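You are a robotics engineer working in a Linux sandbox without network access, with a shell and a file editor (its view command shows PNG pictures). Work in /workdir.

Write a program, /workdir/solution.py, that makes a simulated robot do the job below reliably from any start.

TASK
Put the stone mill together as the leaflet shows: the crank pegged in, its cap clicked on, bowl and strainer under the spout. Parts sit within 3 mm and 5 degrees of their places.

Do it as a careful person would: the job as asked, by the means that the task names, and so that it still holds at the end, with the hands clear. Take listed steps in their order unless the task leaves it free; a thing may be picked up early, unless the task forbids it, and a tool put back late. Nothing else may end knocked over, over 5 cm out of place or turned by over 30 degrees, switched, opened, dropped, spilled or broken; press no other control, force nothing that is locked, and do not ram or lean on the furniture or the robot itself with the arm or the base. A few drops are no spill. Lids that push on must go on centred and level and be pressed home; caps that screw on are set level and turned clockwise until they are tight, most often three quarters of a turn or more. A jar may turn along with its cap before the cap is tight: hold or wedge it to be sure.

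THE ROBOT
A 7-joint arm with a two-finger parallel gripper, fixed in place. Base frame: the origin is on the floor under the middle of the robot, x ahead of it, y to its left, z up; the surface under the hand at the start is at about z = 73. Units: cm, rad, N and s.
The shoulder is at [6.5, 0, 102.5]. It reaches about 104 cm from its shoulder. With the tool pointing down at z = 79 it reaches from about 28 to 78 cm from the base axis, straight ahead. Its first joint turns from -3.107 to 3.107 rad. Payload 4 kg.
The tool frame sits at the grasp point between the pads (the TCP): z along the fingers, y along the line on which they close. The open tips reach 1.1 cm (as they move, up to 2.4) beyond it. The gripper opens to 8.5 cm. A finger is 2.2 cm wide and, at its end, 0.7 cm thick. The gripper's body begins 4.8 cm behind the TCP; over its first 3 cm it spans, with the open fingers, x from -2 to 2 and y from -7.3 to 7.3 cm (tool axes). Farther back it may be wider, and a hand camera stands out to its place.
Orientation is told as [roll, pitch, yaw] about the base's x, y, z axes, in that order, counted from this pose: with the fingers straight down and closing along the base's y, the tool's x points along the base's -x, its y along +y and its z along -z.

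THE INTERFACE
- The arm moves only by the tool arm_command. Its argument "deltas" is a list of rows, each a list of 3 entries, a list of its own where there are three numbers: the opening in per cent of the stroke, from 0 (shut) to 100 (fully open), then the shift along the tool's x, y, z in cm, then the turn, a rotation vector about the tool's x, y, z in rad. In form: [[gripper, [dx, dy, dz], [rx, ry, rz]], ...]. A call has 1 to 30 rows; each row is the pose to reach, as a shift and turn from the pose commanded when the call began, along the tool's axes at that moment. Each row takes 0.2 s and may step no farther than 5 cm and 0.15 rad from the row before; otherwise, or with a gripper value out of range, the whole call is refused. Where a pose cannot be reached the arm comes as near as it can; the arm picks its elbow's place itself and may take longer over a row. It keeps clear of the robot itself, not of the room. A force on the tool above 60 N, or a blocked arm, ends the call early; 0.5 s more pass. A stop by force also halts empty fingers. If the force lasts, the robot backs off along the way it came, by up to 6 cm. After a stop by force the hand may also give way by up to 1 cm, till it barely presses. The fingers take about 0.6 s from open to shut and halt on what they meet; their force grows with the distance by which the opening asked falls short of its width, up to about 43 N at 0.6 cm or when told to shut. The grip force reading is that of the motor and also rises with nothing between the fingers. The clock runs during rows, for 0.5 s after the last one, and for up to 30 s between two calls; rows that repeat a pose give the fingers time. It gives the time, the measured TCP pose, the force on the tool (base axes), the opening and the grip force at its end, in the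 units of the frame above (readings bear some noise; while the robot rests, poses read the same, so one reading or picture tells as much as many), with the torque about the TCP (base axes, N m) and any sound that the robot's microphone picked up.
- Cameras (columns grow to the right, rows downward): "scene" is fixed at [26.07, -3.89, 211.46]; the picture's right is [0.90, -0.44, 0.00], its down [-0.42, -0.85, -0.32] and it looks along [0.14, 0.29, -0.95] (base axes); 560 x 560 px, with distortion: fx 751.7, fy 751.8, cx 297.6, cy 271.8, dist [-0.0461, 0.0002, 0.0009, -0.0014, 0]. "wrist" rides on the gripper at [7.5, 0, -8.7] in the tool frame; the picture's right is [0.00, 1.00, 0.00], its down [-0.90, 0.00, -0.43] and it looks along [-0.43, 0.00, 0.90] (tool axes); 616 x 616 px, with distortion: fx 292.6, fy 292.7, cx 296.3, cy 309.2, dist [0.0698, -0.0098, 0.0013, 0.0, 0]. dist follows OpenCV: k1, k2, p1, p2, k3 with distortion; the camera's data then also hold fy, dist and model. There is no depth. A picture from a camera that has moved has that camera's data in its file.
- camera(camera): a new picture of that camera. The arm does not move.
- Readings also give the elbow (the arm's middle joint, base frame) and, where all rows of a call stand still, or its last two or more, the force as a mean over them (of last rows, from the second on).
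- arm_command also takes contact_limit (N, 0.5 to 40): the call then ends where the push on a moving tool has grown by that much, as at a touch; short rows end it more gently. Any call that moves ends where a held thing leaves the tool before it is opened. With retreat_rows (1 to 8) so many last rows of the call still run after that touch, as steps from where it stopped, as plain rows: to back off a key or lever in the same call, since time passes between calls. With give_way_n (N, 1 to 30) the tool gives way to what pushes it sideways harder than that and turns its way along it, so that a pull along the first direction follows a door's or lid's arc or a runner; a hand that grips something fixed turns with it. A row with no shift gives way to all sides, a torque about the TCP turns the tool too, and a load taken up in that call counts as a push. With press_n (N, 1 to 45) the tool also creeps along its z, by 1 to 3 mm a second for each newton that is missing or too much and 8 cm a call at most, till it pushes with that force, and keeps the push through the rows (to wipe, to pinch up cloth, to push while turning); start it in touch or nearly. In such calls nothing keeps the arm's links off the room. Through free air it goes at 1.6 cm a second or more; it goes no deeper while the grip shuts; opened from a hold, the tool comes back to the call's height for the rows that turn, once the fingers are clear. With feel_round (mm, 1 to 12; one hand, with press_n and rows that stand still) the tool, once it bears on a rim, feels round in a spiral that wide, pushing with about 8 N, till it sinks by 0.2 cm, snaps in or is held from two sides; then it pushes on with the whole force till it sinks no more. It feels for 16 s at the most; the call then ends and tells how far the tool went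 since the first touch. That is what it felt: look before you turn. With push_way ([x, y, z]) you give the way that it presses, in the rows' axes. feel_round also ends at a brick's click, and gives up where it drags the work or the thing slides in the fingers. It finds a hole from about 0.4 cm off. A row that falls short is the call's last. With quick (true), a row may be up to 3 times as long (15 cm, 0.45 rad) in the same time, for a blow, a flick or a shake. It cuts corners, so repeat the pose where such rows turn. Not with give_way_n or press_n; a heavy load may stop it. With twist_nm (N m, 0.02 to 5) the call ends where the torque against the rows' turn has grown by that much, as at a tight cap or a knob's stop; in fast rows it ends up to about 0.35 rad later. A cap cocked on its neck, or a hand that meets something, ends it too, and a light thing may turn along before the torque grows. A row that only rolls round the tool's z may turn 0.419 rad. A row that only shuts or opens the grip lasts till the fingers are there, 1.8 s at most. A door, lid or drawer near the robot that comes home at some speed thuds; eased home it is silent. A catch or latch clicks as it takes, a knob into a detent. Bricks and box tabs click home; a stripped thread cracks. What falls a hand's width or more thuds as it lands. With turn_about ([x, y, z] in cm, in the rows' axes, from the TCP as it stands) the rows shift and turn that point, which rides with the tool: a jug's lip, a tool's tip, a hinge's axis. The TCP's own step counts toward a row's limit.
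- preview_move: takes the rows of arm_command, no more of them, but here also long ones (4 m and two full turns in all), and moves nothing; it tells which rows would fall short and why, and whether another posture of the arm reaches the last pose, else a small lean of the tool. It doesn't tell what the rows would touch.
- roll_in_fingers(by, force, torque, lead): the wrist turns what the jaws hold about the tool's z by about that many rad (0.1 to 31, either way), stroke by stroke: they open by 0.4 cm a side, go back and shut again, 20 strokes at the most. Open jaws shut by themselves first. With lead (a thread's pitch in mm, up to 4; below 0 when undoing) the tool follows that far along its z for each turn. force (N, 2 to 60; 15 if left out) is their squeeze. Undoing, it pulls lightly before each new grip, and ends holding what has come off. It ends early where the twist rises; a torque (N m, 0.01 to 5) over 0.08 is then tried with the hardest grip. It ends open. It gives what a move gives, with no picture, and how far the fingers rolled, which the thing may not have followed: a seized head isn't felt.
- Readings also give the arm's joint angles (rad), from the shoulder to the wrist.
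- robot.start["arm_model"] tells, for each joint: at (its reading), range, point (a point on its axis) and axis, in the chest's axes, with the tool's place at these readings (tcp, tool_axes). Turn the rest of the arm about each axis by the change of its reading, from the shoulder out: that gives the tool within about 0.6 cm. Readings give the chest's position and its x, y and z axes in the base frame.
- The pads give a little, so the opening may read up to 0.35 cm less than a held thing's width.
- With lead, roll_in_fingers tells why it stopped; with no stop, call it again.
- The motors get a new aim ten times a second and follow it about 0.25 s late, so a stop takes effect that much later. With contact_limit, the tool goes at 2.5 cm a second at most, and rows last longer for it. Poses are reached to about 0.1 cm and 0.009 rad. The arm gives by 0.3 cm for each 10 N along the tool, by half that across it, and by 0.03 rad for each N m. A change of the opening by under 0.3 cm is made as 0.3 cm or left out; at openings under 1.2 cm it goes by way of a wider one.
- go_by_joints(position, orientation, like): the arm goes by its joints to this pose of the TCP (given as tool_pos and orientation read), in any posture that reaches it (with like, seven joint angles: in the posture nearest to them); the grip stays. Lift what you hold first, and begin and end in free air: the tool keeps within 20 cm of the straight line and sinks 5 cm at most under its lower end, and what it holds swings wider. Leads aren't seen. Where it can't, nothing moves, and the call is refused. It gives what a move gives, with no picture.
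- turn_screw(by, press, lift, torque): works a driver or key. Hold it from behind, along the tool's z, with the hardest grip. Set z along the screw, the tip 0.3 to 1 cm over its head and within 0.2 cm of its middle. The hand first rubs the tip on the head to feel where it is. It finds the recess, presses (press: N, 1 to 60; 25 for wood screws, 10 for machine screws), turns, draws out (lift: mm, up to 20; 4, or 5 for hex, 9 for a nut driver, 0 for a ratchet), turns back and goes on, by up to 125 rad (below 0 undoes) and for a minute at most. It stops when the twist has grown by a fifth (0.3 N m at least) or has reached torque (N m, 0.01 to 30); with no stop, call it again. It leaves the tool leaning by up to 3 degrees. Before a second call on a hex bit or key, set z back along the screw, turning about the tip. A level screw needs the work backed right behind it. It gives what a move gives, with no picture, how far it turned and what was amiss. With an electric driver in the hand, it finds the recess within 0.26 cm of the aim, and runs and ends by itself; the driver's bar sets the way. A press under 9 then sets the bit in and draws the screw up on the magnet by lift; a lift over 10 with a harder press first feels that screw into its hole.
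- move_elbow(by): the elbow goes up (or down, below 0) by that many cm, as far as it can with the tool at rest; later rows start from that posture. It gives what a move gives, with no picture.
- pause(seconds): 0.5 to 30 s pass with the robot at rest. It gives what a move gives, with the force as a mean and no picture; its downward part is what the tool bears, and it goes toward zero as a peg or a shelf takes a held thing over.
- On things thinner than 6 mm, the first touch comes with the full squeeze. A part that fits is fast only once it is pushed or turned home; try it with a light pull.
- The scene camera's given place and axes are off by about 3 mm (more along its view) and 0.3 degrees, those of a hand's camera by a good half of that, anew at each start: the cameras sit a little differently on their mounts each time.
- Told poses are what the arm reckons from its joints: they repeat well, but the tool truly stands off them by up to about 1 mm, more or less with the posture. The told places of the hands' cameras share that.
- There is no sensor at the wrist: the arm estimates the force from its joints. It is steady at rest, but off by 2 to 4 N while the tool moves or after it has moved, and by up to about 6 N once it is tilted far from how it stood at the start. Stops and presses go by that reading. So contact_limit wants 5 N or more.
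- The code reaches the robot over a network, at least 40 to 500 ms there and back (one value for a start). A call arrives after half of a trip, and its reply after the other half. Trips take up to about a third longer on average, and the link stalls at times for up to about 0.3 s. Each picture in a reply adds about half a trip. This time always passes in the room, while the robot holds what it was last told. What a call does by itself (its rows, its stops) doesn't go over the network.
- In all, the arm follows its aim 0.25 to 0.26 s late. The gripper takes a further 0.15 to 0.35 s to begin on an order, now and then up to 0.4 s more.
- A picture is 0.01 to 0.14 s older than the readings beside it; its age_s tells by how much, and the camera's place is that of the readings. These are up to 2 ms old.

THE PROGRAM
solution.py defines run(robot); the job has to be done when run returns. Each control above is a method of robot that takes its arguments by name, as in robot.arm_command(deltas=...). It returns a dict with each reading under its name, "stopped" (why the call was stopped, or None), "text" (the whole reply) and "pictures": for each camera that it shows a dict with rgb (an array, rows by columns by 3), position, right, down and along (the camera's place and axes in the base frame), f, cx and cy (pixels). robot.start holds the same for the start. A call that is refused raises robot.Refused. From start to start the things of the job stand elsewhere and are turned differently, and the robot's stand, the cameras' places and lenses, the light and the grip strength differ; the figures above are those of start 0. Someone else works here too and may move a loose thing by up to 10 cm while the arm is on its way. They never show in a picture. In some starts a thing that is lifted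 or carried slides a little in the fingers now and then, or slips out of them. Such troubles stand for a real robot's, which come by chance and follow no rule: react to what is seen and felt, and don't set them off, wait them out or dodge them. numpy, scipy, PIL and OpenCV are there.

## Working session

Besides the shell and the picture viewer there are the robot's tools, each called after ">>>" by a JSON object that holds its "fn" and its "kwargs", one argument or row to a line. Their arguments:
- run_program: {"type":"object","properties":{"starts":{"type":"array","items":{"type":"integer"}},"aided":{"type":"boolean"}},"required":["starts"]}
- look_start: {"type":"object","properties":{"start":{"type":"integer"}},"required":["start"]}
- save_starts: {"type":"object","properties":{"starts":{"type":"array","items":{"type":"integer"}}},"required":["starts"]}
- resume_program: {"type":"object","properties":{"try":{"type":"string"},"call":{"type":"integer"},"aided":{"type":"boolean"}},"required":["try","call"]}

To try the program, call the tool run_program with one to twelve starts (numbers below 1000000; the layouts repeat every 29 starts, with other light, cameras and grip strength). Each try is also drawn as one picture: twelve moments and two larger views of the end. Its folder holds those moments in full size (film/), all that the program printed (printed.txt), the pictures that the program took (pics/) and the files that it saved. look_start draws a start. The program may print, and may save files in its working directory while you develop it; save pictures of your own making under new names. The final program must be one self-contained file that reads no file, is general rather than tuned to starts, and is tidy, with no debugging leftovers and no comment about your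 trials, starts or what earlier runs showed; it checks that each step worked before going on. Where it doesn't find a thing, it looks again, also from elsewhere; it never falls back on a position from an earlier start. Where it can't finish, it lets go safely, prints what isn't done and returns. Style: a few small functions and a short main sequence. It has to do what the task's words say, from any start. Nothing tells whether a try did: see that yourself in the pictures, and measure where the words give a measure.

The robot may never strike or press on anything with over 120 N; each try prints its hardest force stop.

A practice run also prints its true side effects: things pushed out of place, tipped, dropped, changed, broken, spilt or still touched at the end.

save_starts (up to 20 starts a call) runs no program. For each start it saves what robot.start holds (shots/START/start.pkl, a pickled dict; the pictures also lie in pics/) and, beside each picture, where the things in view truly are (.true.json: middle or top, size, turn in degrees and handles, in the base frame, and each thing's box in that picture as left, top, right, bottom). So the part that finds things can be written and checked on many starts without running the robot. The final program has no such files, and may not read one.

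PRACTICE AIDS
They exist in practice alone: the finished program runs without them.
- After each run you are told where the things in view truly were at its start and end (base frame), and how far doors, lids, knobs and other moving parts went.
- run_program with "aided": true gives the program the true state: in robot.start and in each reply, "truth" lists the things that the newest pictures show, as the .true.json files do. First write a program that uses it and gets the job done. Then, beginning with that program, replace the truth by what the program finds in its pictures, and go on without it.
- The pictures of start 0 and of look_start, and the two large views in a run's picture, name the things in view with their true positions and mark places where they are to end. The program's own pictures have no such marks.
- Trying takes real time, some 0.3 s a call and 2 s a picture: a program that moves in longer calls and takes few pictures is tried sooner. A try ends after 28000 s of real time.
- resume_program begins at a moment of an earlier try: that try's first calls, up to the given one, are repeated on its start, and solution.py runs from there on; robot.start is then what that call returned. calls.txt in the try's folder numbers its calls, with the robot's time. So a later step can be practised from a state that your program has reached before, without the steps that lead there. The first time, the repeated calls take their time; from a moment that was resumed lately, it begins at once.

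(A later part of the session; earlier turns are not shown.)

View /workdir/pics/a.png

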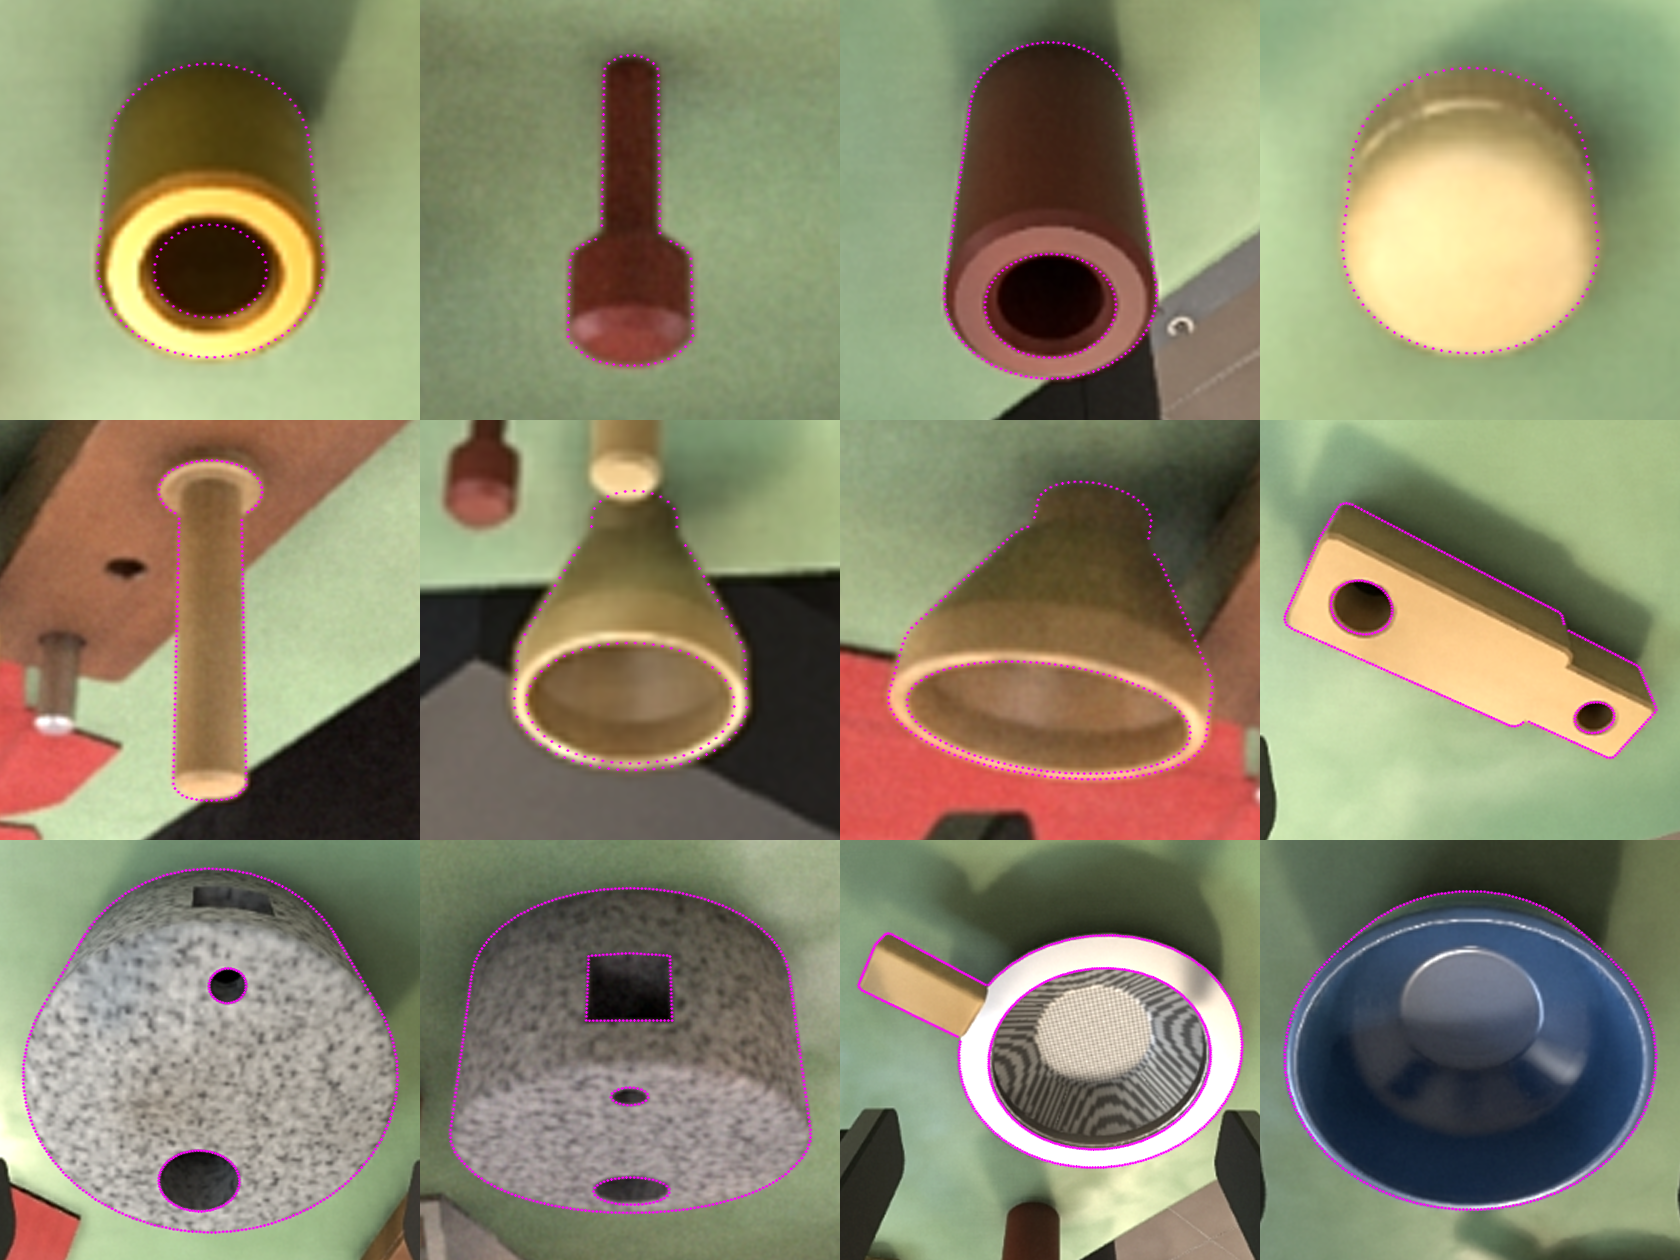

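```bash
cd /workdir && ls && wc -l dev/*.py && cat dev/lib.py
```

```text
dev
pics
runs
shots
solution.py
start0
   29 dev/base0.py
   17 dev/cam.py
   61 dev/dims.py
   11 dev/dims2.py
  146 dev/lib.py
    9 dev/mont.py
   22 dev/ov.py
   11 dev/ov2.py
   10 dev/t1.py
   31 dev/t2.py
   37 dev/t3.py
    8 dev/truth.py
   20 dev/vis0.py
  412 total
import numpy as np, cv2, pickle, os, time
from scipy import ndimage
from scipy.spatial.transform import Rotation as Rot
np.set_printoptions(precision=3,suppress=True,linewidth=160)
UP=np.array([0,0,1.]); FLIP=np.diag([-1.,1,-1])
CAM_AT=np.array([7.54,0,-8.82]); CAM_AXES=np.array([[0,1,0],[-0.903,0,-0.4297],[-0.4297,0,0.903]])
def unit(v): v=np.asarray(v,float); return v/np.linalg.norm(v,axis=-1,keepdims=True)
def spin(v): return Rot.from_rotvec(v).as_matrix()
def heading(a): return np.array([np.cos(a),np.sin(a),0.])
def wrap(a): return (a+np.pi)%(2*np.pi)-np.pi
class Pose:
    def __init__(s,p,R=np.eye(3)): s.p=np.array(p,float); s.R=np.array(R,float)
    def __call__(s,pts): return np.asarray(pts,float)@s.R.T+s.p
    def __mul__(s,o): return Pose(s(o.p),s.R@o.R)
    def __add__(s,d): return Pose(s.p+d,s.R)
    def inv(s): return Pose(-s.R.T@s.p,s.R.T)
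    def nudged(s,d): return Pose(s.p+d[:3],spin(d[3:])@s.R)
    @property
    def yaw(s): return np.arctan2(s.R[1,0],s.R[0,0])
    def __repr__(s): return 'Pose(%s yaw %.1f tilt %.1f)'%(s.p,np.degrees(s.yaw),np.degrees(np.arccos(min(1,abs(s.R[2,2])))))
def upright(p,yaw=0.): return Pose(p,spin(UP*yaw))
def hand(p,yaw,lean=0.):
    """tool x (camera side) toward yaw; lean>0 points the fingers toward the camera side"""
    return Pose(p,spin(UP*yaw)@np.diag([1.,-1,-1])@spin([0,lean,0]))
def ring(r,z,x=0.,y=0.,n=48):
    a=np.arange(n)*2*np.pi/n; return np.c_[x+r*np.cos(a),y+r*np.sin(a),np.full(n,z)]
def lathe(*prof): return np.vstack([ring(r,z) for r,z in prof])
def slab(x0,x1,half,z0,z1,r=0.15,b=0.1):
    return np.vstack([ring(r-bb,z,x,y,12) for x in (x0+r,x1-r) for y in (r-half,half-r) for z,bb in ((z0,b),(z0+b,0),(z1-b,0),(z1,b))])
class Shape:
    def __init__(s,solids,marks=()): s.solids=list(solids); s.marks=list(marks)
SH=dict(
 bush=Shape([lathe((.9,0),(1,.1),(1,2.1),(.9,2.2))],[ring(.6,2.2)]),
 pin=Shape([lathe((.4,0),(.5,.1),(.5,4.3),(.4,4.4))]),
 stone=Shape([lathe((5,0),(5,5.2),(4.8,5.4))],[ring(1.2,5.4,2.8),ring(.45,5.4,-3.6)]),
 crank=Shape([slab(-4.4,1.75,1.3,0,1.9,.25,.12),slab(1.5,4.4,.95,0,1.9)],[ring(.72,1.9,-3),ring(.52,1.9,3.2)]),
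 peg=Shape([lathe((.3,0),(.38,.1),(.38,3)),lathe((.8,3),(.8,4.1),(.62,4.3))]),
 spindle=Shape([lathe((.5,0),(.6,.1),(.6,1.8)),lathe((1,1.8),(1,2.1)),lathe((.6,2.1),(.6,8),(.5,8.1))]),
 grip=Shape([lathe((1.15,0),(1.3,.15),(1.3,4.85),(1.15,5))],[ring(.78,5)]),
 cap=Shape([lathe((1.1,0),(1.1,1.1),(1,1.35),(.75,1.5))]),
 hopper=Shape([lathe((1.1,0),(1.1,1.2)),lathe((1.4,1.2),(2.7,3.9),(2.7,4.6))],[ring(2.4,4.6)]),
 bowl=Shape([lathe((2.3,0),(4,2),(4.4,4.2))]),
 strainer=Shape([lathe((4.6,2.1)),slab(4.4,7.6,.8,1.9,2.9)],[ring(3.55,2.1)]),
 bed=Shape([slab(-9.6,20.4,8.8,0,1.6,1,.15),lathe((8,8.2),(8,11.4))],[ring(5,11.8),ring(1.03,11.8),ring(2.45,1.6,13.4)]),
)
def pads(w): return [np.array([[x,s*(w/2+y),z+tip_z(w)] for x in (-1.1,1.1) for y in (0,.75) for z in (0,-3.75)]) for s in (-1,1)]
def tip_z(w): return -8.9+np.sqrt(max(0,5.7**2-(w/2-.55)**2))+5.65 if 0 else 1.1+1.3*(1-(w/8.5)**2)
class View:
    def __init__(s,pic,fix=None,width=None):
        s.pic=pic; s.rgb=pic['rgb'].astype('f4')
        s.told=Pose(pic['position'],Rot.from_matrix(np.array([pic['right'],pic['down'],pic['along']]).T).as_matrix())
        s.cam=s.told*fix if fix else s.told
        s.tool=s.told*Pose(CAM_AT,CAM_AXES.T).inv(); s.width=width
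        s.f=np.array([pic['f'],pic['fy']]); s.c=np.array([pic['cx'],pic['cy']]); s.dist=np.array(pic['dist'],float)
    def flat(s,P):
        c=(P-s.cam.p)@s.cam.R; return c[...,:2]/np.maximum(c[...,2:],.1)
    def project(s,P):
        n=s.flat(P); x,y=n[...,0],n[...,1]; k1,k2,p1,p2,_=s.dist; r=np.minimum(x*x+y*y,4); g=1+k1*r+k2*r*r
        return np.stack([x*g+2*p1*x*y+p2*(r+2*x*x),y*g+p1*(r+2*y*y)+2*p2*x*y],-1)*s.f+s.c
    def sample(s,img,uv):
        uv=uv.astype('f4'); return cv2.remap(img,uv[...,0],uv[...,1],cv2.INTER_CUBIC,borderMode=cv2.BORDER_REPLICATE)
def inside(poly,q,margin=0.):
    e=np.roll(poly,-1,0)-poly; n=unit(np.c_[e[:,1],-e[:,0]]+1e-12)
    return ((q@n.T-(poly*n).sum(1)).max(1))<margin
def outline(view,shape,pose,hide=()):
    hulls=[]
    for pts in shape.solids+shape.marks:
        uv=view.flat(pose(pts))*view.f; k=cv2.convexHull(uv.astype('f4'),returnPoints=False)[:,0]; hulls.append((pts[k],uv[k]))
    blinds=[cv2.convexHull((view.flat(h)*view.f).astype('f4'))[:,0].astype(float) for h in hide]
    A,N,I=[],[],[]
    for i,(P,uv) in enumerate(hulls):
        P,uv=np.vstack([P,P[:1]]),np.vstack([uv,uv[:1]])
        s=np.r_[0,np.cumsum(np.linalg.norm(np.diff(uv,axis=0),axis=1))]
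        t=np.linspace(0,s[-1],int(np.clip(s[-1]/1.5,16,300)),endpoint=False)
        at=lambda t:np.column_stack([np.interp(t%s[-1],s,c) for c in P.T])
        a=at(t); d=unit(view.project(pose(at(t+1)))-view.project(pose(at(t-1)))); q=view.flat(pose(a))*view.f
        px=view.project(pose(a)); keep=((px>4)&(px<len(view.rgb)-5)).all(1)
        if i<len(shape.solids):
            for j in range(len(shape.solids)):
                if j!=i: keep&=~inside(hulls[j][1],q,1.)
        for b in blinds: keep&=~inside(b,q,4.)
        A.append(a[keep]); N.append(np.c_[d[:,1],-d[:,0]][keep]); I.append(np.full(keep.sum(),i))
    return np.vstack(A),np.vstack(N),np.concatenate(I)
def edges(view,uv,n,reach):
    t=np.arange(-reach-1.5,reach+1.6,.5)
    prof=view.sample(view.rgb,uv[:,None]+t[:,None]*n[:,None])
    prof=ndimage.gaussian_filter1d(prof,1.5,axis=0)
    g=ndimage.gaussian_filter1d(prof,1.2,axis=1,order=1)*2
    grey=g.mean(2,keepdims=True); e=np.sqrt(grey[...,0]**2+4*((g-grey)**2).sum(2))
    peak=np.zeros_like(e); peak[:,2:-2]=e[:,2:-2]*((e[:,2:-2]>=e[:,1:-3])&(e[:,2:-2]>=e[:,3:-1]))
    k=np.clip((np.sqrt(peak)*np.exp(-.5*(t/reach)**2)).argmax(1),1,len(t)-2); r=np.arange(len(k))
    a,b,c=e[r,k-1],e[r,k],e[r,k+1]
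    return t[k]+.25*np.clip((a-c)/(a-2*b+c-1e-6),-1,1),peak[r,k]
def fit(views,shape,pose,slack,reaches=(8,5,3,2,2),hide=None):
    """slack: prior spread of x,y,z (cm) and turns (rad)"""
    slack=np.array(slack,float); basis=np.diag(slack)[slack>0] if slack.ndim==1 else slack; x=np.zeros(len(basis))
    for reach in reaches:
        J,E,W=[],[],[]; cur=pose.nudged(x@basis)
        for v in views:
            a,n,_=outline(v,shape,cur,hide(v) if hide else ())
            if len(a)<5: continue
            uv=v.project(cur(a)); off,st=edges(v,uv,n,reach)
            J.append(np.column_stack([((v.project(cur.nudged(b*1e-3)(a))-uv)*n).sum(1)*1e3 for b in basis])); E.append(off); W.append(np.minimum(st/6,1)**2)
        if not J: return pose,0.
        J,E,W=np.vstack(J),np.concatenate(E),np.concatenate(W); d=np.zeros(len(x))
        for scale in (reach,reach/2,reach/3,reach/4):
            w=W/(1+((E-J@d)/scale)**2)**2/4
            d=np.linalg.solve((J.T*w)@J+np.eye(len(x)),(J.T*w)@E-x)
        x+=d
    return pose.nudged(x@basis),float(np.mean((W>.3)&(abs(E-J@d)<1)))
def show(view,shape,pose,size=420,hide=()):
    a,n,_=outline(view,shape,pose,hide); uv=view.project(pose(a))
    if not len(uv): return np.zeros((size,size,3),'u1')
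    c=(uv.max(0)+uv.min(0))/2; z=min(8,size/((uv.max(0)-uv.min(0)).max()+24))
    M=np.array([[z,0,size/2-c[0]*z],[0,z,size/2-c[1]*z]]); im=cv2.warpAffine(np.clip(view.rgb[:,:,::-1]*1.2,0,255).astype('u1'),M,(size,size),flags=cv2.INTER_CUBIC)
    for q in uv*z+M[:,2]: cv2.circle(im,tuple(np.round(q*8).astype(int)),6,(255,0,255),-1,cv2.LINE_AA,3)
    return im
def tile(ims,n=4):
    ims=list(ims)+[ims[0]*0]*(-len(ims)%n); return np.vstack([np.hstack(ims[i:i+n]) for i in range(0,len(ims),n)])
class Arm:
    def __init__(s,robot): s.robot=robot; s.opening=100; s.fix=None; s.read(robot.start); s.aim=s.pose; s.log=[]
    def read(s,r):
        s.reply=r; s.pose=Pose(r['tool_pos'],Rot.from_euler('xyz',r['orientation']).as_matrix()@FLIP); s.width=r['grip_width']; s.force=np.array(r['ft_force']); return r
    def follow(s,poses,**kw):
        for i in range(0,len(poses),30):
            part=poses[i:i+30]; steps=[s.aim.inv()*p for p in part]
            r=s.read(s.robot.arm_command(deltas=[[s.opening,list(d.p),list(Rot.from_matrix(d.R).as_rotvec())] for d in steps],**kw))
            short='out of reach' in r['text']
            s.aim=s.pose if r['stopped'] or short or 'press_n' in kw or 'give_way_n' in kw else part[-1]
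            if r['stopped'] or short: print('   STOP',r['stopped'],short); return False
        return True
    def move(s,goal,step=4.,hold=1,**kw):
        d=goal.p-s.aim.p; w=Rot.from_matrix(goal.R@s.aim.R.T).as_rotvec()
        n=int(np.ceil(max(1e-3,np.linalg.norm(d)/step,np.linalg.norm(w)/.14)))
        return s.follow([s.aim.nudged(np.r_[d,w]*k/n) for k in range(1,n+1)]+[goal]*hold,**kw)
    def jump(s,goal):
        az=np.arctan2(goal.p[1],goal.p[0]-6)
        s.read(s.robot.go_by_joints(position=list(goal.p),orientation=list(Rot.from_matrix(goal.R@FLIP).as_euler('xyz')),like=[az,.6,0,1.3,0,1.2,float(wrap(goal.yaw-az))])); s.aim=goal
    def grip(s,w): s.opening=float(np.clip(w/.085,0,100)); s.follow([s.aim]*2); return s.width
    def look(s,cam='wrist'):
        r=s.robot.camera(camera=cam); v=View(r['pictures'][cam],s.fix if cam=='wrist' else None,s.width); v.truth=r.get('truth'); s.log.append((r['pictures'][cam],s.width,s.pose.p,s.pose.R,s.aim.p,s.aim.R,v.truth)); return v
    def say(s,tag): print(tag,'t',s.reply['time_s'],'p',s.pose.p,'lag',s.pose.p-s.aim.p,'F',s.force,'T',s.reply['ft_torque'],'w',s.width,'gf',s.reply['gripper_force'],[l for l in s.reply['text'].split('\n') if l.split(':')[0] not in ('time_s','tool_pos','orientation','ft_force','ft_torque','grip_width','gripper_force','joint angles','elbow','chest position','chest axes',"joints allow a turn about the tool's z of",'truth')])
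def thing(v,name):
    return next((t for t in v.truth or [] if t['name']==name),None)
def true_pose(v,name):
    t=thing(v,name); return upright([*t['centre'][:2],t['foot_top_z'][0]],np.radians(t['yaw']))
```

```bash
cd /workdir && cat dev/t2.py dev/t3.py dev/truth.py dev/cam.py && diff <(cat dev/lib.py) solution.py | head -80
```

```text
import sys; sys.path.insert(0,'/workdir/dev')
from lib import *; from truth import *
from scipy.optimize import least_squares
def padshape(w,hw=1.1,th=.75,tip=1.1,r=.15,gap=0.):
    out=[]
    for s in (-1,1):
        c=np.vstack([ring(r,0,x,tip-r,16) for x in (-hw+r,hw-r)]+[[[-hw,tip-3.75,0],[hw,tip-3.75,0]]])
        out.append(np.vstack([np.c_[c[:,0],np.full(len(c),s*(w/2+gap+y)),c[:,1]] for y in (0,th)]))
    return Shape(out)
def usable(a,w):  # drop the top end and the back
    return (a[:,2]>-2.3)&((abs(a[:,1])<w/2+.3)|(a[:,2]>.55))
if __name__=='__main__':
    data=[]
    for s in range(29,39):
        L=pickle.load(open(f'runs/008_start{s}/log.pkl','rb'))
        vs=[View(l[0]) for l in L]; w=L[0][1]
        x=np.array([1.1,.75,1.0,.15,0.]); d=np.zeros(3)
        for it,reach in enumerate((7,4,2,2)):
            obs=[]
            for v in vs:
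                sh=padshape(w,*x); pose=v.tool*Pose(d); a,n,i=outline(v,sh,pose); k=usable(a,w); a,n,i=a[k],n[k],i[k]; uv=v.project(pose(a)); off,st=edges(v,uv,n,reach)
                obs.append((uv+off[:,None]*n)[st>8])
            obs=np.vstack(obs); v=vs[0]
            def res(q):
                sh=padshape(w,*q[:5]); pose=v.tool*Pose(q[5:]); r=[]
                for pts in sh.solids:
                    poly=cv2.convexHull(v.project(pose(pts)).astype('f4'))[:,0].astype(float); e=np.roll(poly,-1,0)-poly; n=unit(np.c_[e[:,1],-e[:,0]]+1e-12); r.append((obs@n.T-(poly*n).sum(1)).max(1))
                return np.r_[np.min(r,0),(q[0]-1.1)*300,(q[2]-1.0)*300,q[4]*300]
            o=least_squares(res,np.r_[x,d],loss='cauchy',f_scale=.4,diff_step=None,x_scale=.1,jac=lambda q:np.column_stack([(res(q+e*.005)-res(q-e*.005))/.01 for e in np.eye(8)])); x,d=o.x[:5],o.x[5:]
        print(s,w,x,d,np.median(abs(o.fun)))
    cv2.imwrite('pics/a.png',np.hstack([show(vs[5],Shape([p]),vs[5].tool*Pose(d),700) for p in padshape(w,*x).solids]))
import sys; sys.path.insert(0,'/workdir/dev')
from t2 import *
MOUNT=Pose(CAM_AT,CAM_AXES.T)
def blinds(v,w):
    out=[]
    for s in (-1,1):
        out.append(v.tool([[x,s*(w/2+y),z] for x in (-1.4,1.4) for y,z in ((0,1.3),(1.2,1.3),(0,-2.7),(3,-2.7))]))
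        out.append(v.tool([[x,s*(w/2+y),z] for x in (-2,2) for y,z in ((0,-2.6),(3.5,-2),(-1,-7),(6,-7))]))
    out.append(v.tool([[x,y,z] for x in (-2,2.2) for y in (-7,7) for z in (-4.8,-7)]))
    return out
def calib(vs,w):
    sh=padshape(w,1.1,.66,1.1,.49)
    loc=[]
    for v in vs:
        u=View(v.pic); u.cam=MOUNT; loc.append(u)
    hide=[np.array([[x,s*(w/2+y),z] for x in (-.8,.8) for y in (.7,2) for z in (.1,-3)]) for s in (-1,1)]+[np.array([[x,y,z] for x in (-2,2) for y in (-7,7) for z in (-2.55,-4)])*1.0 for s in (1,)]
    hide=hide[:2]+[np.array([[x,s*(w/2+y),z] for x in (-1.1,1.1) for y in (0,2) for z in (-2.6,-4)]) for s in (-1,1)]
    p,q=fit(loc,sh,Pose([0,0,0]),[.3,.3,.4,.003,.003,.003],(8,5,3,2,2),lambda v:hide)
    return p,q
if __name__=='__main__':
  ims=[]
  top=Shape([],[ring(5,11.8),ring(1.03,11.8)])
  for s in range(29,39):
    L=pickle.load(open(f'runs/008_start{s}/log.pkl','rb')); w=L[0][1]
    p,q=calib([View(l[0]) for l in L[:5]],w); cam=p.inv()*MOUNT
    t=truth(s)['bed']; yaw=np.radians(t['yaw']); b=upright(np.array([*t['centre'][:2],73])-5.4*heading(yaw),yaw)
    print(s,p.p,Rot.from_matrix(p.R).as_rotvec(),round(q,2))
    for mode in ('told','cmd'):
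        R=[]
        for l in L[5:]:
            v=View(l[0]); 
            if mode=='cmd': v.tool=Pose(l[4],l[5])
            v.cam=v.tool*cam
            f,q=fit([v],top,b,[.5,.5,.5,0,0,0],hide=lambda v:blinds(v,w)); R.append(f.p-b.p)
        print('   ',mode,*R,round(q,2),'spread',np.std(R,0))
    if s<33: ims.append(show(v,SH['bed'],f,800,blinds(v,w)))
  cv2.imwrite('pics/a.png',tile(ims[:2],2))
import json
SHORT={'mill bed':'bed','bronze bush':'bush','pivot pin':'pin','upper millstone':'stone','crank arm':'crank','locking peg':'peg','crank spindle':'spindle','crank grip':'grip','bean hopper':'hopper','soy milk bowl':'bowl','strainer':'strainer','spindle cap':'cap','peg block':'block','mill leaflet':'leaflet'}
def truth(s):
    T={}
    for c in ['scene','wrist']:
        for t in json.load(open(f'/workdir/shots/{s%29}/pics/000_{c}.true.json'))['things']:
            if t['name'] in SHORT: T[SHORT[t['name']]]=t
    return T
import numpy as np, cv2, pickle
def K(p): return np.array([[p['f'],0,p['cx']],[0,p['fy'],p['cy']],[0,0,1]])
def axes(p): return np.array([p['right'],p['down'],p['along']])
def proj(p,P):
    P=np.asarray(P,float); c=(P-p['position'])@axes(p).T
    x=c[...,0]/c[...,2]; y=c[...,1]/c[...,2]; k1,k2,p1,p2,k3=p['dist']; r=x*x+y*y; s=1+k1*r+k2*r*r
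    return np.stack([p['f']*(x*s+2*p1*x*y+p2*(r+2*x*x))+p['cx'],p['fy']*(y*s+p1*(r+2*y*y)+2*p2*x*y)+p['cy']],-1)
def ray(p,uv):
    n=cv2.undistortPoints(np.array(uv,float).reshape(-1,1,2),K(p),np.array(p['dist'])).reshape(-1,2)
    return np.c_[n,np.ones(len(n))]@axes(p)
def onz(p,uv,z):
    d=ray(p,uv); return p['position']+d*((z-p['position'][2])/d[:,2:])
def start(s): return pickle.load(open(f'/workdir/shots/{s}/start.pkl','rb'))
def rect(p,z,o,ex,ey,w,h,res):
    X,Y=np.meshgrid(np.arange(w)*res,np.arange(h)*res)
    P=np.array([o[0],o[1],z])+X[...,None]*np.array(ex)+Y[...,None]*np.array(ey)
    uv=proj(p,P).astype('f4'); return cv2.remap(p['rgb'],uv[...,0],uv[...,1],cv2.INTER_CUBIC)
146a147,163
> def overhead(az,r,z):
>     h=hand([0,0,0],az,np.radians(25)); return h+(np.array([6,0,z])+r*heading(az)-h(CAM_AT))
> def run(robot):
>     A=Arm(robot)
>     b=next(t for t in robot.start['truth'] if t['name']=='mill bed'); az=np.arctan2(b['centre'][1],b['centre'][0]-6)
>     try: A.jump(overhead(az+.6,36,118))
>     except robot.Refused as e: print('REFUSED',e); return
>     print(A.reply['stopped'],A.reply['joint angles'],A.reply['time_s'])
>     A.look()
>     for a,r,z in [(0,36,118),(-.6,36,118),(-.3,56,116),(.35,56,116)]:
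>         A.move(overhead(az+a,r,z)); A.look()
>     b=thing(View.last,'mill bed') if 0 else b
>     yaw=np.radians(b['yaw']); c=np.array([*b['centre'][:2],0])-5.4*heading(yaw); az=np.arctan2(c[1],c[0]-6)
>     for y in (-1.57,0,1.57):
>         A.move(hand(c+UP*92,az+y)); A.look()
>     print(A.reply['joint angles'])
>     pickle.dump(A.log,open('log.pkl','wb'))
```

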